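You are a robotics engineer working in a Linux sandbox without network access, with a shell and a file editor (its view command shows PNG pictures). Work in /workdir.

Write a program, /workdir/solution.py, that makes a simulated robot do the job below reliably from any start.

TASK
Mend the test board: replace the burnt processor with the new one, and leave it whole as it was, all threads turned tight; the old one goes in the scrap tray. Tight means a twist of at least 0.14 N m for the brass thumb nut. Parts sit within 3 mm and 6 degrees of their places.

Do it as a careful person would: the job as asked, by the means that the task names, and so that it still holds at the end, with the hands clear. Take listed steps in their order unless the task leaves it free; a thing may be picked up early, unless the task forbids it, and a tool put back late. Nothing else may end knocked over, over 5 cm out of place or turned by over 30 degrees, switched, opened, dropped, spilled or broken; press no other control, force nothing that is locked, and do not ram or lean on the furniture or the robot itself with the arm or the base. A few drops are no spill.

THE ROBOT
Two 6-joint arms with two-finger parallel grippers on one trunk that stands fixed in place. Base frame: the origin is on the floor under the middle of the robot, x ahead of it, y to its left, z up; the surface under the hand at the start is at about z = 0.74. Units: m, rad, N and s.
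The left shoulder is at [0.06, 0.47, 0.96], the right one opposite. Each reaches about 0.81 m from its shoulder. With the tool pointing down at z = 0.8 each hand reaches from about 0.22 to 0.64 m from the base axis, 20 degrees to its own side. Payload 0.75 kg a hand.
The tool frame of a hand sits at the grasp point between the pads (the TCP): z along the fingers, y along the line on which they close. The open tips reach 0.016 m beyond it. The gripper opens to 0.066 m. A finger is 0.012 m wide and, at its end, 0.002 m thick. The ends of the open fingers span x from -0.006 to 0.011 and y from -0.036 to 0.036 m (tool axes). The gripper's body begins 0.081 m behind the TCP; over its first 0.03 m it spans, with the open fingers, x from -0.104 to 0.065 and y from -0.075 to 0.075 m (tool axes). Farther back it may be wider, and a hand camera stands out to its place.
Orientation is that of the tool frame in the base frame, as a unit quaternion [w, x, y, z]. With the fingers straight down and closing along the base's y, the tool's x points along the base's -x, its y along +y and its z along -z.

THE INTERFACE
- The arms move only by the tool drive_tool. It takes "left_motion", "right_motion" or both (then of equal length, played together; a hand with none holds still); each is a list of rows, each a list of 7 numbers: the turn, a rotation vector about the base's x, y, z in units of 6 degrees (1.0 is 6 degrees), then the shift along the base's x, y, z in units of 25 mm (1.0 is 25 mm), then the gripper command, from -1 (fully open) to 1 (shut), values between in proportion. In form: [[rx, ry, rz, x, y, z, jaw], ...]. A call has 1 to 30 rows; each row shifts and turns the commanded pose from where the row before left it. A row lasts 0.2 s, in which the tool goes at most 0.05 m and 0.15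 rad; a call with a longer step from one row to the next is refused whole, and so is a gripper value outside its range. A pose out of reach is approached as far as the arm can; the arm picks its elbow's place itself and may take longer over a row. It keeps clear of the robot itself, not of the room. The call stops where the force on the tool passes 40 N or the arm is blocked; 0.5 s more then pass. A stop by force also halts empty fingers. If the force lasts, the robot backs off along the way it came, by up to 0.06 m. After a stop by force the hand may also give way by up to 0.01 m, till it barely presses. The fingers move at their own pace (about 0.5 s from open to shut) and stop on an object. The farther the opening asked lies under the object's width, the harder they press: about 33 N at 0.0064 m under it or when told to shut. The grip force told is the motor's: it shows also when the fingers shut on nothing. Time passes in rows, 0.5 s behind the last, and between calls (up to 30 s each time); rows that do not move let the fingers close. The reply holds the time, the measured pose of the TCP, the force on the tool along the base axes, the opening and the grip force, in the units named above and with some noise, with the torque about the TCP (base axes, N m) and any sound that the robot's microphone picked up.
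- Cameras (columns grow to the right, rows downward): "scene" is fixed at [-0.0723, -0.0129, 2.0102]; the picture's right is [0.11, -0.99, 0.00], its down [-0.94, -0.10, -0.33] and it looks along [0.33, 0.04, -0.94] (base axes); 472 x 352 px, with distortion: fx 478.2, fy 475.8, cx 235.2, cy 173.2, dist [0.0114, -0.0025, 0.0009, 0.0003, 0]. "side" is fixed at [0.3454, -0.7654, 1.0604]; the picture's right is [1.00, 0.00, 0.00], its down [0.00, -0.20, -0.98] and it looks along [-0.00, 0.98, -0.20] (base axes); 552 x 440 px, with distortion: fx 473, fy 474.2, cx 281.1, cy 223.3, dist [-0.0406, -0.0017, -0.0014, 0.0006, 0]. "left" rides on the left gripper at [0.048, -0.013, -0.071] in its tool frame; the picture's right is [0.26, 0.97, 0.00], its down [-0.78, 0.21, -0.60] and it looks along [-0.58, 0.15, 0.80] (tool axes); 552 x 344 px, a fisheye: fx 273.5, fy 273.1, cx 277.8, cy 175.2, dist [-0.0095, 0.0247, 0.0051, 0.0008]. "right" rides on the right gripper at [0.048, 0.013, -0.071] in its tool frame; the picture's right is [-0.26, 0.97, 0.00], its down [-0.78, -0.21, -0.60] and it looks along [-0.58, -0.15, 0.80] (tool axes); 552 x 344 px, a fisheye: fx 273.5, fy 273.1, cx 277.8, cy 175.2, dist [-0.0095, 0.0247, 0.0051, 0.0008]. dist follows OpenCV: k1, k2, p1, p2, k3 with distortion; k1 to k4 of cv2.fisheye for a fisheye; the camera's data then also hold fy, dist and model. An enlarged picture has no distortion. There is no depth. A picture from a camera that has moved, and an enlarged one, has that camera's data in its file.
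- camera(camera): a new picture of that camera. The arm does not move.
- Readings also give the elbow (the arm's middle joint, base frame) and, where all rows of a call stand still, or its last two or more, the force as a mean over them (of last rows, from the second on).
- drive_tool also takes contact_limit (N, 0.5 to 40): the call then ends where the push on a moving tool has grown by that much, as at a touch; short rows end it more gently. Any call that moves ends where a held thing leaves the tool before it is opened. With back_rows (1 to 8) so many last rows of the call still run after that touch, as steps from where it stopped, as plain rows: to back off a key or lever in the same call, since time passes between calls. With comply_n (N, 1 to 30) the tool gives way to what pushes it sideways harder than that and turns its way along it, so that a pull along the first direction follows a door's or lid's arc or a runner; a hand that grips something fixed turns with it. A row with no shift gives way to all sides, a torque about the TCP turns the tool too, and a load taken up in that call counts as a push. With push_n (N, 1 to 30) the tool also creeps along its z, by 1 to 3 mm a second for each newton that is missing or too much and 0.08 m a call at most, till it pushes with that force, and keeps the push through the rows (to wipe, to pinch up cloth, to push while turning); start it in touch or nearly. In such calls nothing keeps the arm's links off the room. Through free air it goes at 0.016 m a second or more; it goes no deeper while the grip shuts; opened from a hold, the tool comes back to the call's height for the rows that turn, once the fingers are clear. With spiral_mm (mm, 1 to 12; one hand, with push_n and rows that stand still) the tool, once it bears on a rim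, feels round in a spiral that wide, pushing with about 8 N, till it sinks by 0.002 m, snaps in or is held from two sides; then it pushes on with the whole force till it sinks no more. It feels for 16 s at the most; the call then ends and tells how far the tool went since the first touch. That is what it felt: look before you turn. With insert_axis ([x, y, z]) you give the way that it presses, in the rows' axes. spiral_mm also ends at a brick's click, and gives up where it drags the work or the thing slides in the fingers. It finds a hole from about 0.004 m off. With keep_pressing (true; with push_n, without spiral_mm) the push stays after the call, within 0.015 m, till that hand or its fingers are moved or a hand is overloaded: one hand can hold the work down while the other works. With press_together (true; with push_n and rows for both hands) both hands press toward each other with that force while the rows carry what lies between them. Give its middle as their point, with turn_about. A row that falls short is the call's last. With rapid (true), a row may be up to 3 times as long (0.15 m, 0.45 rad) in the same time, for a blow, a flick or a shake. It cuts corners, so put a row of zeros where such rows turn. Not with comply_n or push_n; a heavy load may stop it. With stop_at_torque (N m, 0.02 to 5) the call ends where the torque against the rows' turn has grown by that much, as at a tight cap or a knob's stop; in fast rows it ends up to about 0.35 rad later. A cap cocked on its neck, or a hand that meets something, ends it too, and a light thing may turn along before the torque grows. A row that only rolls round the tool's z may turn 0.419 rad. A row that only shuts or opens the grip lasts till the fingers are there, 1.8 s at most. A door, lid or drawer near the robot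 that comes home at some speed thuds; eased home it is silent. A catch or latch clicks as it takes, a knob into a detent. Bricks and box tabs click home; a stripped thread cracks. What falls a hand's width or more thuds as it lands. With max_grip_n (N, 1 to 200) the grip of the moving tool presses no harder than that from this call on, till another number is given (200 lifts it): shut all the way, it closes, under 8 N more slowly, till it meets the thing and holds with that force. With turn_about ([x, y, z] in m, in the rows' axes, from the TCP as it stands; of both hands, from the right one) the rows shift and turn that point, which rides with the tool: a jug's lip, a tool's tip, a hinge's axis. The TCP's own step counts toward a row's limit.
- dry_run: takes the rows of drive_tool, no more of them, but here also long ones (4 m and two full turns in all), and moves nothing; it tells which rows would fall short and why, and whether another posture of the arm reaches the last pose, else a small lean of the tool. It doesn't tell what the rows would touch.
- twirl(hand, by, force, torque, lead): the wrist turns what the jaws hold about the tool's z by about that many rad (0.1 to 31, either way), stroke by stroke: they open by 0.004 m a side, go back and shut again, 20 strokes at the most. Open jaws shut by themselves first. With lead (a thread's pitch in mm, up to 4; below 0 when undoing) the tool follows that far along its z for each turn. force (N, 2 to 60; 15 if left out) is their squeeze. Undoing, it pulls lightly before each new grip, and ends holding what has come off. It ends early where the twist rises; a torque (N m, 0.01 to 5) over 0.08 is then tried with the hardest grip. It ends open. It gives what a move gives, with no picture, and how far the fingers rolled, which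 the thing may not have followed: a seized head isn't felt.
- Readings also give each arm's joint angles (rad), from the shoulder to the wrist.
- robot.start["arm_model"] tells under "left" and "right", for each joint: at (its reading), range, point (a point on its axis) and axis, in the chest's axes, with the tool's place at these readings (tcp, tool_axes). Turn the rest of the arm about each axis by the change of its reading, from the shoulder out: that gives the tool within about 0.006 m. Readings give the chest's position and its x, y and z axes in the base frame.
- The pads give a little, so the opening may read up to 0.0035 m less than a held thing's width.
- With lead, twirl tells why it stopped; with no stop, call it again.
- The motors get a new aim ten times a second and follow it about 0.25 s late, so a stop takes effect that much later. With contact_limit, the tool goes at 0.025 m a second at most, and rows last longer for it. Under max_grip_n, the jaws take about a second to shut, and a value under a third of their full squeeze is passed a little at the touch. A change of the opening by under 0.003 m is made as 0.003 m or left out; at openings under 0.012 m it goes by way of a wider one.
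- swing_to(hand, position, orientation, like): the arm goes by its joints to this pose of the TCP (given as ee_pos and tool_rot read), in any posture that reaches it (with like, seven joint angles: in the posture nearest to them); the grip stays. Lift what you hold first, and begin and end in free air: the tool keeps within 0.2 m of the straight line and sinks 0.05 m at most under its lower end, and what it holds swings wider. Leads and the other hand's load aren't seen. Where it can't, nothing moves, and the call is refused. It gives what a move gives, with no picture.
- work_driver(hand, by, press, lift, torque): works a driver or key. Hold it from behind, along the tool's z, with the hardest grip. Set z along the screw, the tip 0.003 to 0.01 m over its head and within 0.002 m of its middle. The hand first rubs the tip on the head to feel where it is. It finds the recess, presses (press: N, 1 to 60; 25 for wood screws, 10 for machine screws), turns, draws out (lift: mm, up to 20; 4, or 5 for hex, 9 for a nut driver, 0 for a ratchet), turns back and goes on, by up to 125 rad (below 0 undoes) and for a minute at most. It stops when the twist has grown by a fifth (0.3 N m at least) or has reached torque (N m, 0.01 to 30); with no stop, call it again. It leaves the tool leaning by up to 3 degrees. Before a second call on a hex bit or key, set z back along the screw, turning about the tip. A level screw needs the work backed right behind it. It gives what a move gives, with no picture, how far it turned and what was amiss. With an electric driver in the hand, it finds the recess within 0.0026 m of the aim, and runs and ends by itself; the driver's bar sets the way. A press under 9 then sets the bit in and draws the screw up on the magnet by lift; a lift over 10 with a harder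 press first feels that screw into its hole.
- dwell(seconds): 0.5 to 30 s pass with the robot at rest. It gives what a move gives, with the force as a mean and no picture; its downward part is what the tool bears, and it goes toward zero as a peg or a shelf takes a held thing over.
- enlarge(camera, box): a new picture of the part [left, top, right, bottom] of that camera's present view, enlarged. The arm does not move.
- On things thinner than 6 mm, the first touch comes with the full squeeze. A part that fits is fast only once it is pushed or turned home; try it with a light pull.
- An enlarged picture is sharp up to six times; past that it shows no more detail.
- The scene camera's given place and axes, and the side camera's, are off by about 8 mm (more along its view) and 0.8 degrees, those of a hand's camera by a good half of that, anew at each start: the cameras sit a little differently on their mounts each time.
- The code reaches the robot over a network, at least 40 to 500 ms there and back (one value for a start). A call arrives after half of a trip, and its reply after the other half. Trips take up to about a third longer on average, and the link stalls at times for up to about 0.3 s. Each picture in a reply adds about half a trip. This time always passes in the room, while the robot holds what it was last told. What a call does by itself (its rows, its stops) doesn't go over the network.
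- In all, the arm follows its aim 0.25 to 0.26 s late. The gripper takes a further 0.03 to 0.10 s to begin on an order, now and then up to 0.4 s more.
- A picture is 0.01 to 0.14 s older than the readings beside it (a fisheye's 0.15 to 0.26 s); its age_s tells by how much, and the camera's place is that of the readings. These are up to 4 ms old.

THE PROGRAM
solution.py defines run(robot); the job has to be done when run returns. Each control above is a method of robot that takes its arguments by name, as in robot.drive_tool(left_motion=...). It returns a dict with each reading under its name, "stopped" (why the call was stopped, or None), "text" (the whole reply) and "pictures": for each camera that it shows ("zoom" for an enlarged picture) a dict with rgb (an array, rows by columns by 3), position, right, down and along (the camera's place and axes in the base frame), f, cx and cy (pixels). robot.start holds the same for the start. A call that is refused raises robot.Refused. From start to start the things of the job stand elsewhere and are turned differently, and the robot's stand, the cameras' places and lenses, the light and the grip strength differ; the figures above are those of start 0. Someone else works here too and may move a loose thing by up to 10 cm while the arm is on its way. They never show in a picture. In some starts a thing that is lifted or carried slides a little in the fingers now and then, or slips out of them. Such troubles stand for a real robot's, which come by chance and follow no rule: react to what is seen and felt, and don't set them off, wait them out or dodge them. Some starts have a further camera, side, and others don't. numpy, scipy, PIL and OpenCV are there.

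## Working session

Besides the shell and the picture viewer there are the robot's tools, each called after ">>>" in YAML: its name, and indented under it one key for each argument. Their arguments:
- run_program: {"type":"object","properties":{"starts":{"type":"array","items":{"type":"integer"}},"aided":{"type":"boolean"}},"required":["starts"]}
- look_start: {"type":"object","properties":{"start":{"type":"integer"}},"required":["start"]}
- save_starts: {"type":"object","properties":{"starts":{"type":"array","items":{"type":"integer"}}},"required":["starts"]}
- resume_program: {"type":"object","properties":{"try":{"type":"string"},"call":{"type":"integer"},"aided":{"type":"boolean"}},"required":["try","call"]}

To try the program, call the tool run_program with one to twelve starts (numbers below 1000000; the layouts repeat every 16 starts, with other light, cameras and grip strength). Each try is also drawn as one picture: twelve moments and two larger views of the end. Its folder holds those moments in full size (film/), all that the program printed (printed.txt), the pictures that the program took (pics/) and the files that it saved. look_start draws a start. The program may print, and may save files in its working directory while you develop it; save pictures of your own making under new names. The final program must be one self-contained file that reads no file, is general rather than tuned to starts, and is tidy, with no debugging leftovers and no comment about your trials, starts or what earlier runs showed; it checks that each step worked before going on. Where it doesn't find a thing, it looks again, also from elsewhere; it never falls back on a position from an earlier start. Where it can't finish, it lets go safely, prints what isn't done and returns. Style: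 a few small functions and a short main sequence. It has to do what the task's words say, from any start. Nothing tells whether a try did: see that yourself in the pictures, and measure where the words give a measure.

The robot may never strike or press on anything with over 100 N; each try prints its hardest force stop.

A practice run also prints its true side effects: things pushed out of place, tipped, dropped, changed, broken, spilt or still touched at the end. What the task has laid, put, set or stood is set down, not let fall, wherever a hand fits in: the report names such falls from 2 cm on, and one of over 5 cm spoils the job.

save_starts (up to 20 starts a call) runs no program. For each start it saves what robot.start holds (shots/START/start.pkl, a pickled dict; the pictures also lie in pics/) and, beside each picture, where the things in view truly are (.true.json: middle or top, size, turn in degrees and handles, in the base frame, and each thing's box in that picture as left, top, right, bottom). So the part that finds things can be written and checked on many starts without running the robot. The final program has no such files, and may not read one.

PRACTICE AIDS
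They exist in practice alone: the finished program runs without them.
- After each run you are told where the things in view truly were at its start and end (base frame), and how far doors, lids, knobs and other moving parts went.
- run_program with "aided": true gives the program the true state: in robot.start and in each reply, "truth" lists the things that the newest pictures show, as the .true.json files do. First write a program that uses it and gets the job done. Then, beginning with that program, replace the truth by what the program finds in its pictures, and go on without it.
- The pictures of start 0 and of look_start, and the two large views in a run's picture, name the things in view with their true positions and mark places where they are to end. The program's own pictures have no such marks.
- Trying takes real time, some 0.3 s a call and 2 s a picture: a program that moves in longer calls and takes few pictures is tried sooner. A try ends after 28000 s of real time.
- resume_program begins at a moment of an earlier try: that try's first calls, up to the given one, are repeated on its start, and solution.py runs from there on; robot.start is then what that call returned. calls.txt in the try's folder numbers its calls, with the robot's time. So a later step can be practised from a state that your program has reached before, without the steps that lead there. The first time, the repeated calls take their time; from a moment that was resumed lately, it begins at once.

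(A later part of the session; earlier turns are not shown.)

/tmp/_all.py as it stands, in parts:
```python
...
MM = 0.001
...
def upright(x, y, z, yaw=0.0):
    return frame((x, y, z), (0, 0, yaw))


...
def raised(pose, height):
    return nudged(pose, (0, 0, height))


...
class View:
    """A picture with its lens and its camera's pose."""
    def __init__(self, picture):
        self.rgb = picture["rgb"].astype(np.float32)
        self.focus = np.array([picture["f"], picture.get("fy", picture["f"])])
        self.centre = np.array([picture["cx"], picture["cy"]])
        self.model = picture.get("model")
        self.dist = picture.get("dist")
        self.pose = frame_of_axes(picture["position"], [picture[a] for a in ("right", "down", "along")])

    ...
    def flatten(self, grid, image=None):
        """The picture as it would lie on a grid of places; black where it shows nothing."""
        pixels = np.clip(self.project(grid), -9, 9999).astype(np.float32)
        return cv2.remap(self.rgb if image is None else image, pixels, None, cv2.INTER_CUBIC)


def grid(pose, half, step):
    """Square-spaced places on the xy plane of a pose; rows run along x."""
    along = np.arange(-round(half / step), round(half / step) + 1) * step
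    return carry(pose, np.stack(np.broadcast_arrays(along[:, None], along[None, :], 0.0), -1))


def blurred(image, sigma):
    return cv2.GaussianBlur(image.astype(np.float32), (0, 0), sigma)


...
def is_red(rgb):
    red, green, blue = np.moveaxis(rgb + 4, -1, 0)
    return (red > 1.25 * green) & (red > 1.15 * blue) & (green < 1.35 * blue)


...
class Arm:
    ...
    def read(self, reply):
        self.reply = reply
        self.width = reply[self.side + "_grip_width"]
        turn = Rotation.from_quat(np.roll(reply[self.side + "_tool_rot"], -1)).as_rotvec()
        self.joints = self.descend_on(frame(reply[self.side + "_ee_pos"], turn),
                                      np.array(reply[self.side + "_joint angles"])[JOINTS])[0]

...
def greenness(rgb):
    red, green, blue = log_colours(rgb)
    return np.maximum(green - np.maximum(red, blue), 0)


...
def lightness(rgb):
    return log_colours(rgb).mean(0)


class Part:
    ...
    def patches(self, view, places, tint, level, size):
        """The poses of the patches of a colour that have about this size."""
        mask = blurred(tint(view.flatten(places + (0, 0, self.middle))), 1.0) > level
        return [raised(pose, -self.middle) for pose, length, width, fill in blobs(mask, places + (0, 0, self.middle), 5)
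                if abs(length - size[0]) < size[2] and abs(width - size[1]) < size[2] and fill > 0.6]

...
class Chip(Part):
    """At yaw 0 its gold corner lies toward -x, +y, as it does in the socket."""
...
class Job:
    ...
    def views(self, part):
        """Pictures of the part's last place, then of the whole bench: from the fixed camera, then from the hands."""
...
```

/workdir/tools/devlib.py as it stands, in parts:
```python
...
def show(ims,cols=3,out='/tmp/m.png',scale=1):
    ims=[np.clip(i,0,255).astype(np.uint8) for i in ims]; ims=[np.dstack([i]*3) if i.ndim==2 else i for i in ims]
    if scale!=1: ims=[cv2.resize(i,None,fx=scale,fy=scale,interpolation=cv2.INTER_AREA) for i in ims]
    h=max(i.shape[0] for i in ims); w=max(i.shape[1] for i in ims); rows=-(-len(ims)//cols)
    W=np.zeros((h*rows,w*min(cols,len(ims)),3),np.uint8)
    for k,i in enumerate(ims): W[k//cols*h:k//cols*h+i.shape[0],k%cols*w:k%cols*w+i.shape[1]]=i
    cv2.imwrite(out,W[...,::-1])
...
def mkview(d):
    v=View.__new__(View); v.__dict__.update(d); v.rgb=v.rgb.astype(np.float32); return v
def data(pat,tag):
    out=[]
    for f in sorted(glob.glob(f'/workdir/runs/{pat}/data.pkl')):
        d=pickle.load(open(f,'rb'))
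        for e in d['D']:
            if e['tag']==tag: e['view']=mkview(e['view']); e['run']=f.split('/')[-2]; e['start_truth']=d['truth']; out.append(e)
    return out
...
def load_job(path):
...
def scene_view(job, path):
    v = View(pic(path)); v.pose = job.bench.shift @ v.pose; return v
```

```bash
cd /workdir; cat src/f_job.py src/z_dev.py exp/full.py; cat tools/build.sh tools/t.sh tools/x.sh tools/devlib.py
```

```text
# ---------------------------------------------------------------- the job

TILES = [upright(x, y, TABLE) for y in (-0.2, 0, 0.2, -0.4) for x in (-0.13, 0.03)]
MAT = grid(upright(-0.04, 0, TABLE), 0.36, 1.5 * MM)
ATTEMPTS = 6


class Job:
    def __init__(self, robot):
        self.robot = robot
        self.bench = Bench(robot)
        self.hands = [Hand(robot, side, self.bench) for side in ("left", "right")]
        self.nuts = [Nut(name, stud.copy()) for name, stud in zip(("left nut", "right nut"), STUDS)]
        self.block = Block("finned block", SEAT)
        self.bar = Bar("clamp bar", SEAT @ SLOT)
        self.burnt = Chip("burnt processor", SOCKET, burnt=True)
        self.fresh = Chip("new processor", TILES[0], burnt=False)
        self.tray = Tray("scrap tray", TILES[1])
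        self.block_place = self.spare = None

    def take_stock(self):
        for hand in self.hands:
            hand.swing(hand.solve(hand.resting_place()))
        self.bench.map_board()
        self.find(self.fresh)
        self.find(self.tray)
        self.block_place = self.set_aside(self.block, [self.nearest_hand(SEAT)], (0, 0.2))

    def clear_view(self, but=None):
        for hand in self.hands:
            if hand is not but and apart(hand.pose(), hand.resting_place()) > 0.03:
                hand.rise()
                hand.travel(hand.resting_place())

    def nearest_hand(self, pose):
        return min(self.hands, key=lambda hand: hand.distance(pose[:3, 3]))

    def use(self, hand):
        self.clear_view(but=hand)
        if not hand.ready:
            hand.calibrate()
        return hand

    def views(self, part):
        """Pictures of the part's last place, then of the whole bench: from the fixed camera, then from the hands."""
        tiles = [part.ground(), at_height(part.ground(), TABLE), *TILES]
        self.clear_view()
        for tile in tiles:
            yield tile, self.bench.zoom(carry(tile, cuboid(0.28, 0.28, 0, 0)))
        for tile in tiles[1:]:
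            hand = self.use(self.nearest_hand(tile))
            hand.hover(downward(*tile[:2, 3], 0, np.pi) @ frame((-0.04, 0, 0)), 0.95)
            yield tile, hand.snap(hand.box_round(carry(tile, cylinder(0.16, 0, 0))))

    def find(self, part):
        others = [nut.pose for nut in self.nuts if isinstance(part, Nut) and nut is not part]
        for count, (tile, view) in enumerate(self.views(part)):
            seen = [pose for pose in part.sight(view, grid(tile, 0.14, 0.5 * MM))
                    if pose[0, 3] < 0.15 and all(apart(pose, other) > 0.018 for other in others)]
            pose = min(seen, key=lambda pose: apart(pose, part.pose), default=None)
            if seen and (count or apart(pose, part.pose) < 6 * MM):
                part.pose = pose
                return
        raise Trouble(f"the {part.name} is nowhere to be seen")

    def survey(self):
        """How much bare mat there is round each place."""
        self.clear_view()
        room = free_room(self.bench.zoom(MAT[::480, ::480].reshape(-1, 3)), MAT)
        return np.where(MAT[..., 0] < 0.1, room, 0)

    def best_place(self, room, outline, hands, near, front=0.07):
        """The place where all points of an outline lie on bare mat, within reach of these hands, and its worth."""
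        margin = np.min([np.roll(room, -np.rint(point / (1.5 * MM)).astype(int), (0, 1)) for point in outline], 0)
        beyond = np.max([hand.distance(MAT) for hand in hands], 0) - 0.585
        worth = np.minimum(margin, 0.03) - 0.04 * norm(MAT[..., :2] - near, axis=-1) - 0.5 * np.maximum(beyond, 0)
        worth[(margin < 0.008) | (beyond > 0.035) | (MAT[..., 0] > 0.02)] = -np.inf
        worth[carry(inv(self.bench.base), MAT)[..., 0] < PLATFORM_FRONT + front] = -np.inf
        return upright(*MAT.reshape(-1, 3)[worth.argmax()]), worth.max()

    def set_aside(self, part, hands, near):
        """Choose where a part goes to wait, or when something goes wrong; nuts leave room for the block."""
        room = self.survey()
        if isinstance(part, Nut):
            room = np.minimum(room, norm((MAT - self.block_place[:3, 3]) * (1, 0.6, 0), axis=-1) - 0.045)
        self.spare, worth = self.best_place(room, part.outline, hands, near)
        if worth == -np.inf:
            raise Trouble(f"there is no room for the {part.name}")
        return self.spare

    def turning_place(self, nut, hand):
        """A place and a yaw at which the hand can lean both ways over a nut without leaving the mat."""
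        room = self.survey()
        mat = cv2.convexHull(MAT[room > 0][:, :2].astype(np.float32))
        for spot in sorted(MAT[::14, ::14][room[::14, ::14] > 0.025], key=lambda spot: norm(spot - nut.pose[:3, 3])):
            for yaw in np.arange(0, 360, 15) * DEG:
                place = upright(*spot, yaw)
                ends = carry(place, [[0.15, 0, 0], [-0.11, 0, 0]])[:, :2].tolist()
                if all(cv2.pointPolygonTest(mat, end, False) > 0 for end in ends) and all(
                        hand.at_ease(nut.tipped(place, tipping) @ nut.grip(53 * DEG), nut.opening)
                        for tipping in np.radians([90, 6, 70, 45, 25])):
                    return place
        raise Trouble(f"there is no room to turn the {nut.name} over")

    def hand_over(self, part, taker):
        """Have the other hand lay a part on the mat where this one reaches it."""
        giver, = (hand for hand in self.hands if hand is not taker)
        place = self.set_aside(part, self.hands, part.pose[:2, 3])
        self.use(giver).pick(part, place)
        giver.park(part.laid(place))
        self.find(part)

    def fetch(self, part, hand, target):
        self.find(part)
        if hand.lean_for(part.pose @ part.grips[0]) > 2 * DEG and self.nearest_hand(part.pose) is not hand:
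            self.hand_over(part, hand)
        self.set_aside(part, [hand], part.pose[:2, 3])
        self.use(hand).pick(part, target)

    def take_off_nut(self, nut, stud):
        self.find(nut)
        hand = self.nearest_hand(nut.pose)
        place = self.set_aside(nut, [hand], (-0.12, 0.14 * hand.sign))
        if apart(nut.pose, stud) < 5 * MM:
            self.use(hand).reach_for(nut, stud, -STROKE)
            hand.unscrew(nut)
        elif on_board(nut.pose):
            self.use(hand).pick(nut, place)
        if hand.part:
            hand.park(nut.laid(place))

    def take_off_block(self):
        self.find(self.block)
        if on_board(self.block.pose):
            hand = self.nearest_hand(SEAT)
            place = self.set_aside(self.block, [hand], self.block_place[:2, 3])
            self.use(hand).pick(self.block, place)
            hand.park(place)

    def scrap_chip(self):
        self.find(self.tray)
        self.find(self.burnt)
        if apart(self.burnt.pose, self.tray.pose) < 0.035:
            return
        hand = self.nearest_hand(self.burnt.pose)
        if hand.distance(self.tray.pose[:3, 3]) > 0.68:
            hand = self.nearest_hand(self.tray.pose)

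        def place():
            middle = upright(*self.tray.pose[:2, 3], TRAY_FLOOR, wrapped(yaw_of(self.tray.pose), np.pi / 2))
            return nudged(middle, -0.012 * hand.outward(middle))

        self.fetch(self.burnt, hand, place())
        hand.carry_to(place())
        self.tray.pose = hand.examine(self.tray, self.tray.pose, (6, 6, 3), (1, 1, 3))
        hand.park(place(), TRAY_FLOOR)
        self.find(self.tray)
        self.find(self.burnt)
        if apart(self.burnt.pose, self.tray.pose) > 0.035:
            raise Trouble("the burnt processor is not in the tray")

    def fit_chip(self):
        hand = self.nearest_hand(SOCKET)
        self.fetch(self.fresh, hand, SOCKET)
        hand.carry_to(SOCKET)
        hand.line_up(SOCKET, SOCKET[2, 3] + 11 * MM)
        hand.set_down(SOCKET, SOCKET[2, 3])
        hand.locate()
        self.fresh.pose = hand.examine(self.fresh, SOCKET, (2, 2, 2), (4, 4, 3))
        check_place(self.fresh, SOCKET, 1.3 * MM, 2.2 * DEG)

    def fit_block(self):
        """Thread the bar on its studs first, then shift the block along it into its guides."""
        hand = self.nearest_hand(SEAT)
        self.fetch(self.block, hand, SEAT)
        hand.lift(self.block.carrying)
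        hand.check_hold()
        slid = (inv(self.block.pose) @ hand.examine(self.bar, self.block.pose @ SLOT, (0.5, 8, 0.5), (0.3, 0.3, 0.5)))[1, 3]
        threading = SEAT @ upright(0, -slid, 0)
        hand.carry_to(threading)
        hand.line_up(threading, SEAT[2, 3] + 24 * MM)
        hand.lower(hand.resting(threading, SEAT[2, 3] + 11 * MM), 0, self.block)
        if abs(slid) > 1.5 * MM:
            hand.line_up(SEAT, SEAT[2, 3] + 11 * MM)
        hand.set_down(SEAT, SEAT[2, 3])
        hand.locate()
        self.block.pose = hand.examine(self.block, SEAT)
        self.bar.pose = hand.examine(self.bar, SEAT @ SLOT, (0.5, 3, 6), (2, 0.3, 0.5))
        check_place(self.block, SEAT, 2 * MM, 2.5 * DEG)
        check_place(self.bar, SEAT @ SLOT, 3 * MM, 3 * DEG)

    def stand_up(self, nut):
        """Put a fallen nut back on its foot: taken leaning one way and set down leaning the other, it turns a quarter."""
        hand = self.nearest_hand(nut.pose)
        place = self.spare = self.turning_place(nut, hand)
        self.use(hand).pick(nut, nut.laid(place))
        hand.park(nut.laid(place))
        for tipping in np.arange(nut.tipping(), 0.1, -np.pi / 2):
            hand.pick(nut, place, nut.grip(tipping - 37 * DEG))
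            hand.park(nut.tipped(place, tipping - 84 * DEG), carrying=TABLE + 0.03)

    def fit_nut(self, nut, stud):
        """Run a nut down to just over the bar: tightened alone, it would tip the bar and the block."""
        hand = self.nearest_hand(stud)
        self.find(nut)
        if nut.tipping():
            self.stand_up(nut)
        if apart(nut.pose, stud) < 5 * MM:
            self.use(hand).reach_for(nut, stud, STROKE)
            hand.unscrew(nut)
        else:
            self.fetch(nut, hand, stud)
            if nut.tipping():
                raise Trouble(f"the {nut.name} has fallen over")
        hand.carry_to(stud)
        hand.start_thread(stud)
        hand.screw_down(nut, BAR_TOP + 0.5 * MM)
        self.check_nut(hand, nut, stud)

    def tighten_nut(self, nut, stud):
        hand = self.use(self.nearest_hand(stud))
        hand.reach_for(nut, stud, STROKE)
        hand.screw_down(nut)
        self.check_nut(hand, nut, stud)

    def check_nut(self, hand, nut, stud):
        hand.locate()
        nut.pose = hand.examine(nut, stud, (0.5, 0.5, 4))
        check_place(nut, stud, 2.8 * MM, 5 * DEG)

    def recover(self):
        """Set down what is held, open the fingers and get clear."""
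        for hand in self.hands:
            if hand.holds():
                hand.lift(hand.part.carrying)
                here = hand.pose() @ hand.hold
                hand.travel(nudged(hand.pose(), np.r_[(self.spare - here)[:2, 3], 0]), 0.015)
                hand.sink(raised(hand.pose(), TABLE - 0.015 - hand.lowest(hand.pose())))
                hand.part.pose = level(hand.pose() @ hand.hold)
            if hand.pose()[2, 3] < HOVER - 0.01:
                hand.let_go()
                hand.swing(hand.joints)

    def persist(self, step):
        for attempts_left in reversed(range(ATTEMPTS)):
            try:
                return step()
            except (Trouble, self.robot.Refused) as trouble:
                print("Trouble:", trouble)
                self.recover()
                if not attempts_left:
                    raise

    def steps(self):
        return [self.take_stock,
                lambda: self.take_off_nut(self.nuts[0], STUDS[0]),
                lambda: self.take_off_nut(self.nuts[1], STUDS[1]),
                self.take_off_block, self.scrap_chip, self.fit_chip, self.fit_block,
                lambda: self.fit_nut(self.nuts[0], STUDS[0]),
                lambda: self.fit_nut(self.nuts[1], STUDS[1]),
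                lambda: self.tighten_nut(self.nuts[1], STUDS[1]),
                lambda: self.tighten_nut(self.nuts[0], STUDS[0]),
                lambda: self.tighten_nut(self.nuts[1], STUDS[1]), self.clear_view]


def on_board(pose):
    return abs(pose[:2, 3]).max() < 0.11


def check_place(part, goal, shift, tilt):
    if norm(gap(goal, part.pose)[3:]) > shift or tilt_of(part.pose) > tilt:
        raise Trouble(f"the {part.name} does not sit in its place")


def run(robot):
    job = Job(robot)
    for step in job.steps():
        job.persist(step)


# ======== DEV ONLY
import pickle, time, traceback, functools
np.set_printoptions(precision=1, suppress=True, linewidth=200)
LOG = []; TR = open('trace.txt', 'w'); VIEWS = []; R = [None]
def tr(*a): print(f'{R[0].n:4d}', *a, file=TR, flush=True)
class Spy:
    def __init__(s, robot):
        s._r = robot; s.start = robot.start; s.Refused = robot.Refused; s.n = 0; s.truth = {}; R[0] = s; s.note(robot.start)
    def note(s, r):
        for i, t in enumerate(r.get('truth') or []):
            if 'centre' in t: s.truth.setdefault(t['name'], []); s.truth[t['name']] = [u for u in r['truth'] if u['name'] == t['name']]
    def __getattr__(s, name):
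        def call(**kw):
            r = getattr(s._r, name)(**kw); s.n += 1; s.note(r)
            extra = [f'{k}={v}' for k, v in r.items() if k not in ('text', 'truth', 'pictures', 'time', 'taken', 'stopped') and not k.startswith(('left_', 'right_', 'chest', 'left joints', 'right joints')) and 'times' not in k and not k.startswith(('stops so', 'stopped in'))]
            if r.get('stopped') or extra: tr(f'   !! [{name}] {str(r.get("stopped"))[:90]}', *extra)
            LOG.append((s.n, name, kw, {k: v for k, v in r.items() if k != 'pictures'}))
            return r
        return call
def pp(p): return f'{(p[:3,3]-(0,0,TABLE))/MM} y{yaw_of(p)/DEG:.1f} t{tilt_of(p)/DEG:.1f}'
def true_of(name):
    T = R[0].truth; key = {'left nut': 'brass thumb nut', 'right nut': 'brass thumb nut', 'finned block': 'finned aluminium block', 'clamp bar': 'black clamp bar'}.get(name, name)
    if key not in T or not ORIGIN: return ''
    return ' T:' + ' '.join(f"({(t['centre'][0]-ORIGIN[0])/MM:.0f},{(t['centre'][1]-ORIGIN[1])/MM:.0f},{(t['foot_top_z'][0]-TABLE)/MM:.0f} y{t['yaw']+90:.0f} t{t['tilt']})" for t in T[key])
ORIGIN = []
def wrap(cls, name, after):
    f = getattr(cls, name)
    @functools.wraps(f)
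    def g(self, *a, **k):
        try: r = f(self, *a, **k)
        except Trouble as t: tr(f'   xx {name}: {t}'); raise
        txt = after(self, r, *a, **k)
        if txt: tr(f'{name}:', txt)
        return r
    setattr(cls, name, g)
def st(h): return f'{h.side[0]} {pp(h.pose())} F{np.array(h.reply[h.side + "_force"])} w{h.width/MM:.1f} g{h.reply[h.side + "_grasp_force"]}'
def _fit(s, r, view, pose, *a):
    VIEWS.append(dict(n=R[0].n, name=s.name, view={**view.__dict__, 'rgb': view.rgb.astype(np.uint8)}, guess=pose, args=a, pose=r[0], match=r[1]))
    return f'{s.name} {pp(r[0])} d{gap(r[0], pose)[3:]/MM} m{r[1]:.2f}' + true_of(s.name)
wrap(Part, 'fit', _fit)
wrap(Arm, 'locate', lambda s, r: None if r else 'FAILED')
wrap(Arm, 'trim', lambda s, r, *a: None if apart(s.pose(), a[0]) < 1.2 * MM else f'missed {gap(s.pose(), a[0])[3:]/MM}')
wrap(Arm, 'calibrate', lambda s, r: f'{s.side} {s.error[:6]/DEG} {s.error[6:12]/MM}')
wrap(Arm, 'roll', lambda s, r, *a, **k: f'q{s.joints[5]:.2f} lag {(s.joints[5]-s.aim[5])*1000:.0f} T{s.reply[s.side + "_torque"][2]} z{(s.pose()[2,3]-TABLE)/MM:.1f} w{s.width/MM:.1f}' if s.opening == 0 else None)
wrap(Hand, 'lower', lambda s, r, goal, *a: st(s) + f' off {gap(s.pose(), goal)[3:]/MM}')
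wrap(Arm, 'drive', lambda s, r, *a, **k: SINK and SINK.append((s.pose()[:3, 3] - SINK[0][:3, 3]) / MM))
SINK = []; _sink = Arm.sink
def sink(s, goal, *a):
    SINK[:] = [goal]; _sink(s, goal, *a); tr('sink:', *[f'{p[0]:.1f},{p[1]:.1f},{p[2]:.1f}' for p in SINK[1:]], f'F{s.reply[s.side + "_force"][2]}'); SINK[:] = []
Arm.sink = sink
wrap(Hand, 'close_on', lambda s, r, *a: st(s))
wrap(Hand, 'lifts', lambda s, r: f'{r} ' + st(s))
wrap(Hand, 'check_hold', lambda s, r: f'{s.hold[:3,3]/MM} tilt {s.hold[:2,2]/DEG}')
wrap(Job, 'find', lambda s, r, p: f'{p.name} {pp(p.pose)}' + true_of(p.name))
wrap(Job, 'set_aside', lambda s, r, p, *a: f'{p.name} {pp(r)}')
wrap(Job, 'turning_place', lambda s, r, *a: f'{pp(r)}')
wrap(Hand, 'regrip', lambda s, r, n, a: f'z{(n.pose[2,3]-TABLE)/MM:.2f}')
def save_state(job, k):
    import copy
    def strip(o): return {k: v for k, v in o.__dict__.items() if k != 'robot'}
    class P(pickle.Pickler):
        def persistent_id(s, o): return 'robot' if o is R[0] else None
        def reducer_override(s, o):
            if type(o).__name__ in CLASSES: return (dict, ((('__c', type(o).__name__),),), None, None, iter(o.__dict__.items()))
            return NotImplemented
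    P(open(f's{k}.pkl', 'wb')).dump(dict(job=job, origin=list(ORIGIN), n=R[0].n))
CLASSES = ('Job', 'Hand', 'Bench', 'View', 'Nut', 'Block', 'Chip', 'Tray', 'Bar')
def load_state(path):
    class U(pickle.Unpickler):
        def persistent_load(s, i): return R[0]
    d = U(open(path, 'rb')).load(); made = {}
    def build(o):
        if isinstance(o, list): return [build(v) for v in o]
        if isinstance(o, dict) and '__c' in o:
            if id(o) not in made:
                c = globals()[o['__c']]; made[id(o)] = x = c.__new__(c); x.__dict__.update({k: build(v) for k, v in o.items() if k != '__c'})
            return made[id(o)]
        return o
    ORIGIN[:] = d['origin']; R[0].n = d['n']; job = build(d['job']); fresh = Job.__new__(Job); job.robot = R[0]
    for h in job.hands: h.sign = 1 if h.side == 'left' else -1
    if not hasattr(job, 'bar'): job.bar = Bar('clamp bar', SEAT @ SLOT); job.spare = None
    return job
def side_look(bench, p, half=0.05, start=0):
    v = View(pickle.load(open('/workdir/shots/%d/start.pkl' % start, 'rb'))['pictures']['side']); v.pose = bench.base @ v.pose
    R[0].enlarge(camera='side', box=v.box_round(np.array(p) + cuboid(2*half, 0, -half*.8, half*.8)))
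_recover = Job.recover
def recover(s): tr('#### RECOVER', str(__import__('sys').exc_info()[1])[:100]); _recover(s)
Job.recover = recover
real_run = run
def run(robot):
    robot = Spy(robot)
    if 'finned aluminium block' in robot.truth and robot.start['time'] < 1: ORIGIN[:] = robot.truth['finned aluminium block'][0]['centre']
    try: experiment(robot)
    except Exception as e: tr(traceback.format_exc()); print('FAILED', repr(e)[:200])
    finally: pickle.dump(LOG, open('log.pkl', 'wb')); pickle.dump(VIEWS, open('views.pkl', 'wb'))
RESUME = None
def experiment(robot):
    job, first = (load_state(RESUME[0]), RESUME[1]) if RESUME else (Job(robot), 0)
    for k, step in list(enumerate(job.steps()))[first:]:
        if k: save_state(job, k)
        tr(f'==== step {k}'); job.persist(step)
    print('DONE')
#!/bin/bash
# build.sh [exp file [run step]]
cd /workdir; cat src/[a-y]_*.py > solution.py
if [ -n "$1" ]; then cat src/z_dev.py "$1" >> solution.py; fi
if [ -n "$2" ]; then echo "RESUME = ('/workdir/runs/$2/s$3.pkl', $3)" >> solution.py; grep "==== step $3" runs/$2/trace.txt; fi
python3 -m py_compile solution.py
#!/bin/bash
# t.sh run [from step] [to step] [hide pattern]: trace without rolls
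cat /workdir/runs/$1*/trace.txt | grep -v '^ *File\|^    [a-z~^]\|^      [ a-z~^]' | awk -v a=${2:-0} -v b=${3:-99} '/==== step/{k=$4} k>=a && k<b' | grep -v "${4:-roll:}"
#!/bin/bash
# x.sh run_start [lines before]: trace round each trouble
grep -v '^ *File\|^    [a-z~^]\|^      [ a-z~^]' /workdir/runs/$1/trace.txt | grep -v "roll:" | grep -B${2:-5} "RECOVER\|Traceback" | cut -c1-${3:-190}
import glob,pickle,json,os
_src=''.join(open(f).read() for f in sorted(glob.glob('/workdir/src/[a-y]_*.py')))
exec(compile(_src,'/tmp/_all.py','exec')); open('/tmp/_all.py','w').write(_src)
np.set_printoptions(precision=2,suppress=True,linewidth=200)
def show(ims,cols=3,out='/tmp/m.png',scale=1):
    ims=[np.clip(i,0,255).astype(np.uint8) for i in ims]; ims=[np.dstack([i]*3) if i.ndim==2 else i for i in ims]
    if scale!=1: ims=[cv2.resize(i,None,fx=scale,fy=scale,interpolation=cv2.INTER_AREA) for i in ims]
    h=max(i.shape[0] for i in ims); w=max(i.shape[1] for i in ims); rows=-(-len(ims)//cols)
    W=np.zeros((h*rows,w*min(cols,len(ims)),3),np.uint8)
    for k,i in enumerate(ims): W[k//cols*h:k//cols*h+i.shape[0],k%cols*w:k%cols*w+i.shape[1]]=i
    cv2.imwrite(out,W[...,::-1])
from PIL import Image
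def pic(path):
    j=json.load(open(path.replace('.png','.json'))); j['rgb']=np.array(Image.open(path).convert('RGB')); return j
def state(path):
    d=pickle.load(open(path,'rb')); bench=Bench.__new__(Bench); bench.__dict__.update(d['bench']); arms={}
    for s in ('left','right'):
        a=Arm.__new__(Arm); a.__dict__.update(d[s]); a.bench=bench; arms[s]=a
    return bench,arms,d
def pnp(view,known,start):
    view.pose=start
    for reach in (40,8,3):
        pairs=match_print(view,known,reach)
        if pairs is None: return None
        P=view.pose
        f=least_squares(lambda x: softened((view.project(pairs[0],nudged(P,x[3:],x[:3]))-pairs[1]).ravel(),.5),np.zeros(6),x_scale=.01)
        view.pose=nudged(P,f.x[3:],f.x[:3])
    return view.pose,len(pairs[0]),np.sqrt((f.fun**2).mean())
def mkview(d):
    v=View.__new__(View); v.__dict__.update(d); v.rgb=v.rgb.astype(np.float32); return v
def data(pat,tag):
    out=[]
    for f in sorted(glob.glob(f'/workdir/runs/{pat}/data.pkl')):
        d=pickle.load(open(f,'rb'))
        for e in d['D']:
            if e['tag']==tag: e['view']=mkview(e['view']); e['run']=f.split('/')[-2]; e['start_truth']=d['truth']; out.append(e)
    return out
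class _Rob: pass
def load_job(path):
    class U(pickle.Unpickler):
        def persistent_load(s, i): return None
    d = U(open(path, 'rb')).load(); made = {}
    def build(o):
        if isinstance(o, list): return [build(v) for v in o]
        if isinstance(o, dict) and '__c' in o:
            if id(o) not in made:
                c = globals()[o['__c']]; made[id(o)] = x = c.__new__(c); x.__dict__.update({k: build(v) for k, v in o.items() if k != '__c'})
            return made[id(o)]
        return o
    return build(d['job'])
def scene_view(job, path):
    v = View(pic(path)); v.pose = job.bench.shift @ v.pose; return v
```

```bash
cd /workdir; ls runs | tr '\n' ' '; cat > /tmp/a.py <<'E'
exec(open('/workdir/tools/devlib.py').read())
ims=[]
for run in sorted(glob.glob('/workdir/runs/0[3-4]*_start*')):
    try: V=pickle.load(open(run+'/views.pkl','rb'))
    except Exception as e: continue
    for name in ('burnt processor','new processor'):
        vs=[v for v in V if v['name']==name]
        if vs:
            v=vs[0]; view=mkview(v['view']); flat=view.flatten(grid(raised(v['pose'],3*MM),25*MM,.25*MM)); ims.append(flat)
            lid=view.flatten(grid(raised(v['pose'],4.4*MM),12*MM,MM))
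            ring=view.flatten(grid(raised(v['pose'],1.6*MM),17*MM,MM)); ring=np.r_[ring[0],ring[-1],ring[:,0],ring[:,-1]]
            print(run[-12:],name,np.median(lid,(0,1)),np.median(ring,0),lightness(lid).std())
show(ims,6)
E
python3 /tmp/a.py
```

```text
002_start1 003_start0 004_start0 005_start0 006_start0 006_start1 006_start6 007_start12 007_start13 007_start2 007_start26 007_start31 007_start6 007_start7 007_start9 008_start0 009_start0 010_start0 011_start0 012_start0 012_start1 012_start2 013_start0 013_start1 014_start0 015_start0 016_start0 017_start0 017_start2 018_start0 018_start2 019_start0 019_start2 020_start2 021_start0 022_start0 023_start0 024_start0 025_start16 025_start17 025_start18 025_start22 025_start26 025_start28 026_start0 027_start0 028_start0 029_start0 030_start0 031_start0 032_start0 033_start0 034_start0 035_start0 036_start0 037_start0 038_start0 039_start0 040_start1 040_start10 040_start12 040_start6 041_start6 042_start6 s/030_start0 burnt processor [88.66 76.7  65.67] [ 65.59 124.86  82.81] 16.814615
s/030_start0 new processor [198.11 206.9  206.82] [ 66.98 124.49  84.62] 16.923063
s/040_start1 burnt processor [100.64  81.92  65.94] [ 73.84 131.04  81.23] 16.250168
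s/040_start1 new processor [215.9  209.99 200.06] [ 74.09 123.68  80.25] 14.92258
```

```bash
cd /workdir; cat > /tmp/a.py <<'E'
exec(open('/workdir/tools/devlib.py').read())
for f in sorted(glob.glob('/workdir/runs/025*/data.pkl')):
    d=pickle.load(open(f,'rb')); print(f,[e['tag'] for e in d['D']], d['D'][0].keys())
E
python3 /tmp/a.py; ls runs/040_start12/pics | tail -30 | tr '\n' ' '; tools/t.sh 040_start12 3 5 | cut -c1-170 | tail -40
```

```text
/workdir/runs/025_start16/data.pkl ['survey', 'chip', 'chip', 'block', 'block', 'nut', 'nut', 'tray', 'chip', 'chip', 'tray'] dict_keys(['tag', 'view', 'side', 'tool', 'width', 'truth'])
/workdir/runs/025_start26/data.pkl ['survey', 'chip', 'chip', 'block', 'block', 'nut', 'nut', 'chip', 'chip', 'tray'] dict_keys(['tag', 'view', 'side', 'tool', 'width', 'truth'])
/workdir/runs/025_start28/data.pkl ['survey', 'block', 'block', 'nut', 'nut', 'tray', 'chip', 'chip', 'tray'] dict_keys(['tag', 'view', 'side', 'tool', 'width', 'truth'])
784_zoom.json 784_zoom.png 787_zoom.json 787_zoom.png 788_zoom.json 788_zoom.png 794_left.json 794_left.png 795_zoom.json 795_zoom.png 798_zoom.json 798_zoom.png 799_zoom.json 799_zoom.png 802_zoom.json 802_zoom.png 803_zoom.json 803_zoom.png 806_zoom.json 806_zoom.png 807_zoom.json 807_zoom.png 813_zoom.json 813_zoom.png 814_zoom.json 814_zoom.png 817_zoom.json 817_zoom.png 818_zoom.json 818_zoom.png  353 fit: finned block [-0.1 -0.4 23.5] y0.2 t0.4 d[ 0.  -0.2  0.5] m0.97 T:(0,0,23 y0 t0)
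 371 sink: -0.1,-0.2,23.5 0.6,-0.7,23.1 0.8,-1.0,20.6 1.7,-1.7,19.9 0.8,-0.6,17.5 1.8,-1.0,17.1 1.8,-1.3,16.0 0.1,0.2,11.3 -0.1,0.2,10.5 0.3,0.3,9.2 -0.1,0.4,6.9 -0.8,-0.
 371 lower: l [-1.4 -2.3 55.2] y-90.1 t178.9 F[-3.9  3.1  4.4] w66.0 g0.0 off [-1.3  0.5 -0.3]
 372 close_on: l [ 0.2 -2.8 55. ] y-90.2 t179.3 F[ 4.8 -3.2  7.7] w57.4 g33.0
 374 fit: finned block [ 1.1 -1.3 49.5] y-0.1 t1.0 d[ 0.5 -0.1 -0.5] m0.91 T:(1,-1,50 y0 t1)
 374 check_hold: [ 2.3  0.5 32. ] tilt [ 0.7 -1.3]
 378 fit: finned block [  4.  192.8  54.4] y0.0 t0.3 d[ 0. -0.  0.] m0.92 T:(4,193,54 y0 t0)
 378 check_hold: [ 2.3  0.6 32. ] tilt [ 0.7 -1.3]
 380 fit: finned block [  4.1 190.9   9.3] y-0.2 t0.7 d[-0.  0. -0.] m0.95 T:(4,191,9 y0 t1)
 380 check_hold: [ 2.3  0.5 32. ] tilt [ 0.7 -1.3]
 386 sink: 2.7,-2.4,12.7 2.4,-2.0,10.5 0.6,0.2,8.6 0.0,0.7,6.8 0.1,0.7,6.7 0.3,0.6,6.7 F11.5
 386 lower: l [  1.  191.5  32.6] y-90.3 t177.7 F[-7.6  4.3 11.5] w57.4 g33.0 off [0.3 0.6 0.7]
 389 ==== step 4
 393 find: scrap tray [  25.5 -200.7    0. ] y-90.0 t0.0 T:(25,-200,0 y0 t0)
 427 calibrate: right [ 0.1  0.1  0.1 -2.8 -0.7  2.1] [ 8.2  2.  -0.3  0.   0.2  0. ]
 441 locate: FAILED
 464    xx find: the burnt processor is nowhere to be seen
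 464 #### RECOVER the burnt processor is nowhere to be seen
 467 find: scrap tray [  25.5 -200.5    0. ] y-90.0 t0.0 T:(25,-200,0 y0 t0)
 500 locate: FAILED
 523    xx find: the burnt processor is nowhere to be seen
 523 #### RECOVER the burnt processor is nowhere to be seen
 526 find: scrap tray [  25.5 -200.7    0. ] y-90.0 t0.0 T:(25,-200,0 y0 t0)
 582    xx find: the burnt processor is nowhere to be seen
 582 #### RECOVER the burnt processor is nowhere to be seen
 585 find: scrap tray [  25.5 -200.5    0. ] y-90.0 t0.0 T:(25,-200,0 y0 t0)
 618 locate: FAILED
 641    xx find: the burnt processor is nowhere to be seen
 641 #### RECOVER the burnt processor is nowhere to be seen
 644 find: scrap tray [  25.5 -200.5    0. ] y-90.0 t0.0 T:(25,-200,0 y0 t0)
 677 locate: FAILED
 700    xx find: the burnt processor is nowhere to be seen
 700 #### RECOVER the burnt processor is nowhere to be seen
 703 find: scrap tray [  25.5 -200.7    0. ] y-90.0 t0.0 T:(25,-200,0 y0 t0)
 736 locate: FAILED
 759    xx find: the burnt processor is nowhere to be seen
 759 #### RECOVER the burnt processor is nowhere to be seen
 759 Traceback (most recent call last):
<run_path>.Trouble: the burnt processor is nowhere to be seen
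```

View /tmp/m.png

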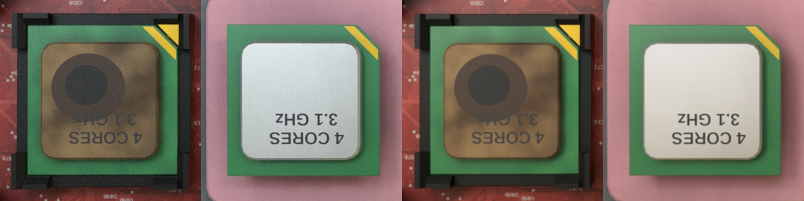

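```bash
cd /workdir; cat > /tmp/a.py <<'E'
exec(open('/workdir/tools/devlib.py').read())
chip=Chip('c',np.eye(4),True); ims=[]
def test(tag,view,places):
    for pose in chip.patches(view, places, greenness, 14, (0.038, 0.037, 0.007)):
        flat=view.flatten(grid(raised(pose,3*MM),18*MM,MM/2))
        lid=view.flatten(grid(raised(pose,4.4*MM),12*MM,MM))
        g=greenness(flat)>14
        dark=np.percentile(blurred(lid[...,1],1.5),15)
        print(tag,pose[:2,3]/MM,np.median(lid,(0,1)),np.median(flat[g],0),'ratio %.2f %.2f'%(np.median(lid[...,1])/np.median(flat[g][:,1]), dark/np.median(flat[g][:,1])))
        ims.append(view.flatten(grid(raised(pose,3*MM),25*MM,MM/3)))
for e in data('025*','chip')+data('025*','survey'):
    test(e['run']+e['tag'],e['view'],grid(upright(-.05,0,.753),.3,.5*MM))
for run in ('040_start12','040_start1','040_start10','040_start6','039_start0','030_start0'):
    ss=sorted(glob.glob(f'/workdir/runs/{run}/s*.pkl'))
    if not ss: continue
    job=load_job(ss[0]); n=0
    for p in sorted(glob.glob(f'/workdir/runs/{run}/pics/*_zoom.png')):
        j=json.load(open(p.replace('.png','.json')))
        if j['position'][2]<1.5: continue
        n+=1
        if n>24: break
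        if n<6 or n%2: continue
        test(run+p[-13:-9],scene_view(job,p),grid(upright(-.05,0,.75),.3,.5*MM))
show(ims,9)
E
python3 /tmp/a.py
```

```text
025_start16chip [-145.18 -104.05] [172.61 170.64 165.51] [ 62.02 123.4   81.  ] ratio 1.38 1.27
025_start16chip [-145.32 -103.37] [132.62 128.96 120.07] [45.02 87.91 56.29] ratio 1.47 1.33
025_start16chip [-144.92 -103.92] [215.38 213.85 204.89] [ 76.4  145.74  94.81] ratio 1.47 1.32
025_start16chip [-145.17 -103.89] [167.39 164.1  149.95] [ 57.95 108.73  69.31] ratio 1.51 1.40
025_start26chip [-147.68  -95.87] [141.94 139.   124.29] [48.23 94.12 57.62] ratio 1.48 1.34
025_start26chip [-147.89  -95.8 ] [118.08 113.48  97.29] [39.27 74.39 43.93] ratio 1.53 1.41
025_start26chip [-147.64  -95.93] [144.89 146.36 135.79] [48.56 96.38 60.64] ratio 1.52 1.36
025_start26chip [-147.64  -96.01] [132.51 131.76 115.95] [45.17 87.79 53.96] ratio 1.50 1.38
025_start28chip [ -88.94 -251.06] [176.55 172.98 158.17] [ 62.8  110.86  70.1 ] ratio 1.56 1.38
025_start28chip [ -88.71 -250.81] [157.6  151.75 131.17] [54.25 93.79 56.75] ratio 1.62 1.40
025_start26survey [-147.16  -95.78] [221.63 222.12 213.7 ] [ 78.01 108.5   80.79] ratio 2.05 1.81
025_start28survey [ -88.93 -250.53] [245.24 242.32 237.09] [ 98.66 129.3   99.8 ] ratio 1.87 1.70
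040_start12/014 [ -88.89 -250.25] [218.69 248.4  255.  ] [ 78.29 150.86 125.59] ratio 1.65 1.52
040_start12/215 [ -88.89 -250.04] [217.86 247.79 254.99] [ 78.25 151.89 125.09] ratio 1.63 1.51
040_start12/438 [2. 0.] [96.09 93.34 87.49] [ 70.32 134.68 105.2 ] ratio 0.69 0.55
040_start12/438 [ -88.46 -249.91] [217.18 247.42 254.89] [ 77.33 150.63 123.91] ratio 1.64 1.50
040_start12/440 [ 2.5  -0.25] [95.98 93.87 87.37] [ 71.04 133.79 104.36] ratio 0.70 0.56
040_start12/442 [ 2.5  -0.25] [95.79 93.41 86.94] [ 69.38 133.48 104.24] ratio 0.70 0.56
040_start12/442 [ -88.95 -250.2 ] [218.72 248.46 254.99] [ 78.06 150.96 125.5 ] ratio 1.65 1.51
040_start12/444 [2.5 0. ] [96.57 93.75 87.55] [ 70.17 132.42 103.74] ratio 0.71 0.56
040_start1/009 [-101.35 -149.86] [215.13 213.3  200.78] [ 78.65 133.4   88.59] ratio 1.60 1.48
040_start1/011 [-101.57 -149.94] [215.97 214.22 201.16] [ 76.81 132.67  87.28] ratio 1.61 1.50
040_start1/412 [3.25 0.75] [100.92  82.49  61.85] [ 68.39 122.12  75.69] ratio 0.68 0.52
040_start1/412 [-101.49 -149.9 ] [215.28 213.46 200.94] [ 77.43 133.99  87.95] ratio 1.59 1.47
040_start1/414 [ 3.48 -4.04] [95.43 93.71 67.72] [ 82.09 113.12  75.  ] ratio 0.83 0.56
040_start1/464 [   4.45 -169.17] [102.74  83.03  62.43] [ 73.45 117.93  69.41] ratio 0.70 0.56
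040_start1/464 [-101.53 -149.89] [216.14 214.43 201.78] [ 77.37 133.91  87.95] ratio 1.60 1.47
040_start10/009 [-146.79  -95.99] [197.25 205.06 205.15] [ 69.86 115.74  86.32] ratio 1.77 1.60
040_start10/011 [-146.93  -96.17] [197.27 205.17 205.11] [ 68.88 116.4   86.09] ratio 1.76 1.59
040_start10/208 [-143.58  -96.59] [196.62 204.62 204.44] [ 68.95 115.09  85.68] ratio 1.78 1.56
040_start10/244 [-143.51  -96.53] [196.09 204.   203.65] [ 69.25 116.36  85.79] ratio 1.75 1.54
040_start10/260 [-143.5   -96.53] [196.72 204.68 204.16] [ 69.32 116.35  86.21] ratio 1.76 1.53
040_start10/276 [-143.52  -96.48] [196.81 204.68 204.21] [ 68.76 115.65  85.42] ratio 1.77 1.55
040_start10/292 [-143.57  -96.57] [196.63 204.45 204.33] [ 68.85 115.38  85.5 ] ratio 1.77 1.55
040_start10/312 [-143.55  -96.49] [196.57 204.38 204.07] [ 68.74 115.05  85.55] ratio 1.78 1.56
040_start6/009 [-150.58 -197.15] [181.02 192.99 202.02] [ 64.   107.97  86.74] ratio 1.79 1.60
```

View /tmp/m.png

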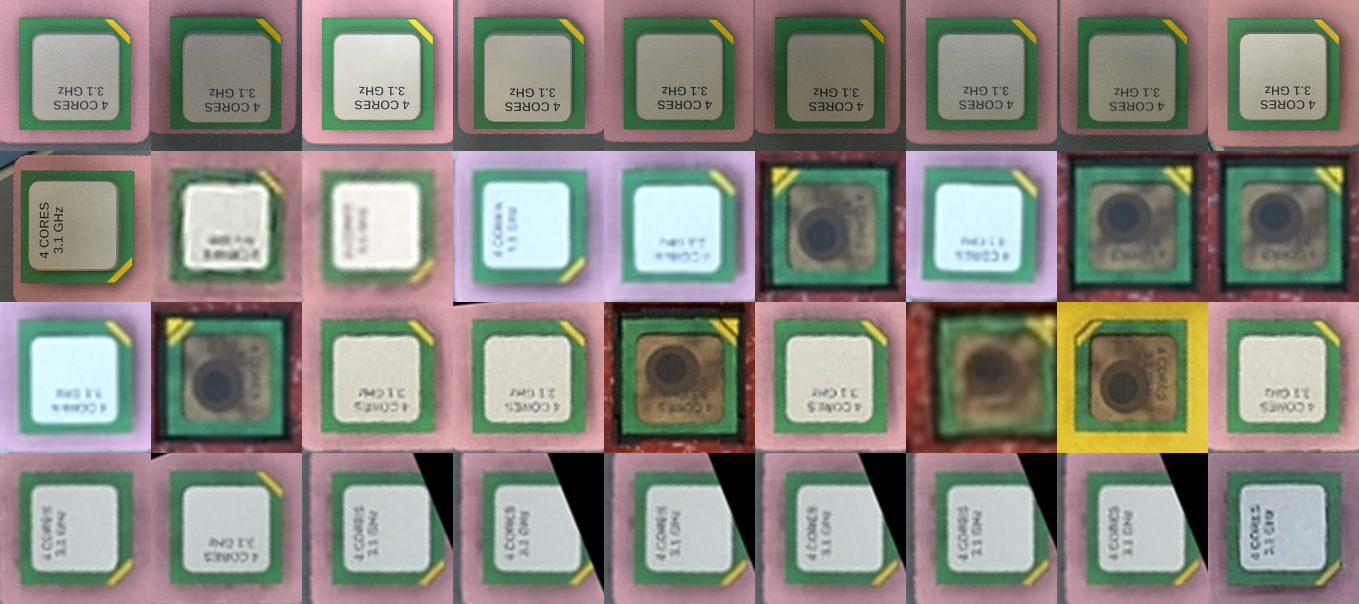

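>>> save_starts:
  starts: [100,101,102,103,104,105,106,107,108,109,110,111,112,113,114,115,116,117,118,119]

```text
shots/100: start.pkl, pics/000_scene.true.json, pics/000_right.true.json, pics/000_left.true.json, pics/000_side.true.json
shots/101: start.pkl, pics/000_scene.true.json, pics/000_right.true.json, pics/000_left.true.json, pics/000_side.true.json
shots/102: start.pkl, pics/000_scene.true.json, pics/000_right.true.json, pics/000_left.true.json, pics/000_side.true.json
shots/103: start.pkl, pics/000_scene.true.json, pics/000_right.true.json, pics/000_left.true.json, pics/000_side.true.json
shots/104: start.pkl, pics/000_scene.true.json, pics/000_right.true.json, pics/000_left.true.json, pics/000_side.true.json
shots/105: start.pkl, pics/000_scene.true.json, pics/000_right.true.json, pics/000_left.true.json, pics/000_side.true.json
shots/106: start.pkl, pics/000_scene.true.json, pics/000_right.true.json, pics/000_left.true.json, pics/000_side.true.json
shots/107: start.pkl, pics/000_scene.true.json, pics/000_right.true.json, pics/000_left.true.json, pics/000_side.true.json
shots/108: start.pkl, pics/000_scene.true.json, pics/000_right.true.json, pics/000_left.true.json, pics/000_side.true.json
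shots/109: start.pkl, pics/000_scene.true.json, pics/000_right.true.json, pics/000_left.true.json, pics/000_side.true.json
shots/110: start.pkl, pics/000_scene.true.json, pics/000_right.true.json, pics/000_left.true.json, pics/000_side.true.json
shots/111: start.pkl, pics/000_scene.true.json, pics/000_right.true.json, pics/000_left.true.json, pics/000_side.true.json
shots/112: start.pkl, pics/000_scene.true.json, pics/000_right.true.json, pics/000_left.true.json, pics/000_side.true.json
shots/113: start.pkl, pics/000_scene.true.json, pics/000_right.true.json, pics/000_left.true.json, pics/000_side.true.json
shots/114: start.pkl, pics/000_scene.true.json, pics/000_right.true.json, pics/000_left.true.json, pics/000_side.true.json
shots/115: start.pkl, pics/000_scene.true.json, pics/000_right.true.json, pics/000_left.true.json, pics/000_side.true.json
shots/116: start.pkl, pics/000_scene.true.json, pics/000_right.true.json, pics/000_left.true.json, pics/000_side.true.json
shots/117: start.pkl, pics/000_scene.true.json, pics/000_right.true.json, pics/000_left.true.json, pics/000_side.true.json
shots/118: start.pkl, pics/000_scene.true.json, pics/000_right.true.json, pics/000_left.true.json, pics/000_side.true.json
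shots/119: start.pkl, pics/000_scene.true.json, pics/000_right.true.json, pics/000_left.true.json, pics/000_side.true.json
```

```bash
cd /workdir; cat > /tmp/a.py <<'E'
exec(open('/workdir/tools/devlib.py').read())
ims=[]
for s in list(range(16))+list(range(100,120)):
    d=pickle.load(open(f'shots/{s}/start.pkl','rb')); v=View(d['pictures']['scene'])
    T=json.load(open(f'shots/{s}/pics/000_scene.true.json'))
    T=T if isinstance(T,list) else T.get('things',T)
    b=[t for t in T if t['name']=='finned aluminium block']
    if not b: print(s,'noblock'); continue
    c=b[0]['centre']
    P=grid(upright(c[0],c[1],.754),.15,2*MM); flat=v.flatten(P); r=abs(P[...,:2]-c[:2]).max(-1)
    pcb=np.median(flat[is_red(flat)&(r<.085)],0); mat=np.median(flat[(r>.1)&(r<.125)],0)
    L=lambda x:100*np.log(x/x[1])[[0,2]]
    print(s,pcb,mat,L(pcb),L(mat),L(pcb)-L(mat))
    ims.append(v.rgb)
show(ims,7,scale=.42)
E
python3 /tmp/a.py
```

```text
0 [104.96  48.58  45.99] [100.25 108.94 115.4 ] [77.03 -5.48] [-8.31  5.76] [ 85.34 -11.24]
1 [124.83  56.05  49.85] [117.38 120.36 118.4 ] [ 80.07 -11.72] [-2.51 -1.64] [ 82.58 -10.08]
2 [144.14  85.67  88.07] [121.39 134.4  147.35] [52.03  2.77] [-10.18   9.19] [62.22 -6.43]
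3 [136.64  61.81  54.96] [138.38 145.03 143.39] [ 79.32 -11.75] [-4.7  -1.14] [ 84.02 -10.61]
4 [126.74  59.57  54.84] [116.05 118.6  119.77] [75.5  -8.27] [-2.17  0.98] [77.68 -9.25]
5 [118.07  60.95  63.29] [113.99 134.66 149.01] [66.12  3.76] [-16.66  10.13] [82.78 -6.37]
6 [80.12 39.19 39.64] [77.48 86.47 95.95] [71.5   1.15] [-10.97  10.41] [82.48 -9.26]
7 [131.98  68.28  61.58] [117.73 119.12 116.48] [ 65.9  -10.34] [-1.17 -2.24] [67.07 -8.1 ]
8 [136.22  65.77  60.92] [129.52 141.96 145.97] [72.81 -7.66] [-9.16  2.79] [ 81.98 -10.45]
9 [128.14  62.85  55.96] [121.5  125.51 121.71] [ 71.24 -11.6 ] [-3.24 -3.07] [74.48 -8.52]
10 [95.64 45.47 43.27] [ 92.05 100.75 106.41] [74.36 -4.95] [-9.03  5.47] [ 83.39 -10.42]
11 [106.87  53.17  48.34] [ 96.41 103.53 104.55] [69.82 -9.51] [-7.13  0.98] [ 76.94 -10.49]
12 [110.35  63.96  70.25] [104.37 128.34 153.68] [54.55  9.38] [-20.68  18.02] [75.22 -8.63]
13 [121.83  55.66  51.67] [109.49 114.08 117.09] [78.34 -7.44] [-4.11  2.6 ] [ 82.45 -10.04]
14 [112.93  52.48  46.66] [105.83 104.62 103.17] [ 76.63 -11.75] [ 1.14 -1.4 ] [ 75.49 -10.34]
15 [122.87  55.15  52.59] [112.14 112.86 117.84] [80.1  -4.76] [-0.64  4.32] [80.74 -9.08]
100 [112.02  55.67  54.85] [112.96 123.52 134.53] [69.92 -1.49] [-8.93  8.54] [ 78.85 -10.03]
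101 [133.22  61.24  60.35] [128.92 133.72 142.04] [77.72 -1.46] [-3.65  6.04] [81.37 -7.5 ]
102 [141.21  69.27  64.65] [139.09 145.73 150.33] [71.22 -6.91] [-4.66  3.11] [ 75.89 -10.01]
103 [108.44  50.37  45.71] [105.92 105.5  105.96] [76.69 -9.7 ] [0.39 0.44] [ 76.3  -10.14]
104 [128.45  63.7   63.46] [116.04 125.69 136.95] [70.14 -0.37] [-7.98  8.58] [78.12 -8.95]
105 [97.55 47.35 46.31] [ 93.02 105.6  112.91] [72.27 -2.22] [-12.68   6.69] [84.95 -8.91]
106 [104.56  53.46  50.08] [104.32 112.15 114.91] [67.08 -6.54] [-7.24  2.43] [74.32 -8.97]
107 [87.29 43.75 43.01] [82.23 87.93 93.62] [69.09 -1.7 ] [-6.7   6.27] [75.79 -7.97]
108 [143.02  95.32  94.47] [119.03 129.05 133.44] [40.58 -0.89] [-8.08  3.35] [48.66 -4.24]
109 [139.47  59.77  53.91] [129.56 133.4  134.41] [ 84.74 -10.32] [-2.92  0.76] [ 87.66 -11.08]
110 [116.62  52.52  49.  ] [110.95 118.55 123.81] [79.77 -6.95] [-6.63  4.34] [ 86.4  -11.29]
111 [106.67  52.13  52.77] [100.27 109.89 121.57] [71.59  1.22] [-9.16 10.1 ] [80.75 -8.88]
112 [139.91  60.25  51.9 ] [127.55 125.79 121.92] [ 84.25 -14.92] [ 1.39 -3.13] [ 82.86 -11.79]
113 [108.52  51.43  50.68] [101.51 110.69 120.83] [74.67 -1.46] [-8.66  8.76] [ 83.33 -10.23]
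114 [104.09  47.52  45.65] [112.62 106.63 108.77] [78.41 -4.01] [5.47 1.99] [72.95 -6.01]
115 [109.46  50.98  48.17] [104.53 107.83 110.28] [76.41 -5.68] [-3.11  2.25] [79.52 -7.92]
116 [100.34  48.27  44.37] [ 93.64  99.26 100.23] [73.17 -8.44] [-5.83  0.97] [79.   -9.41]
117 [128.    59.92  55.81] [119.97 123.69 126.57] [75.91 -7.09] [-3.05  2.3 ] [78.96 -9.39]
118 [91.   36.78 30.79] [90.83 83.24 79.13] [ 90.6  -17.78] [ 8.72 -5.06] [ 81.88 -12.72]
119 [113.97  69.39  75.62] [100.88 128.55 149.49] [49.61  8.59] [-24.24  15.09] [73.85 -6.5 ]
```

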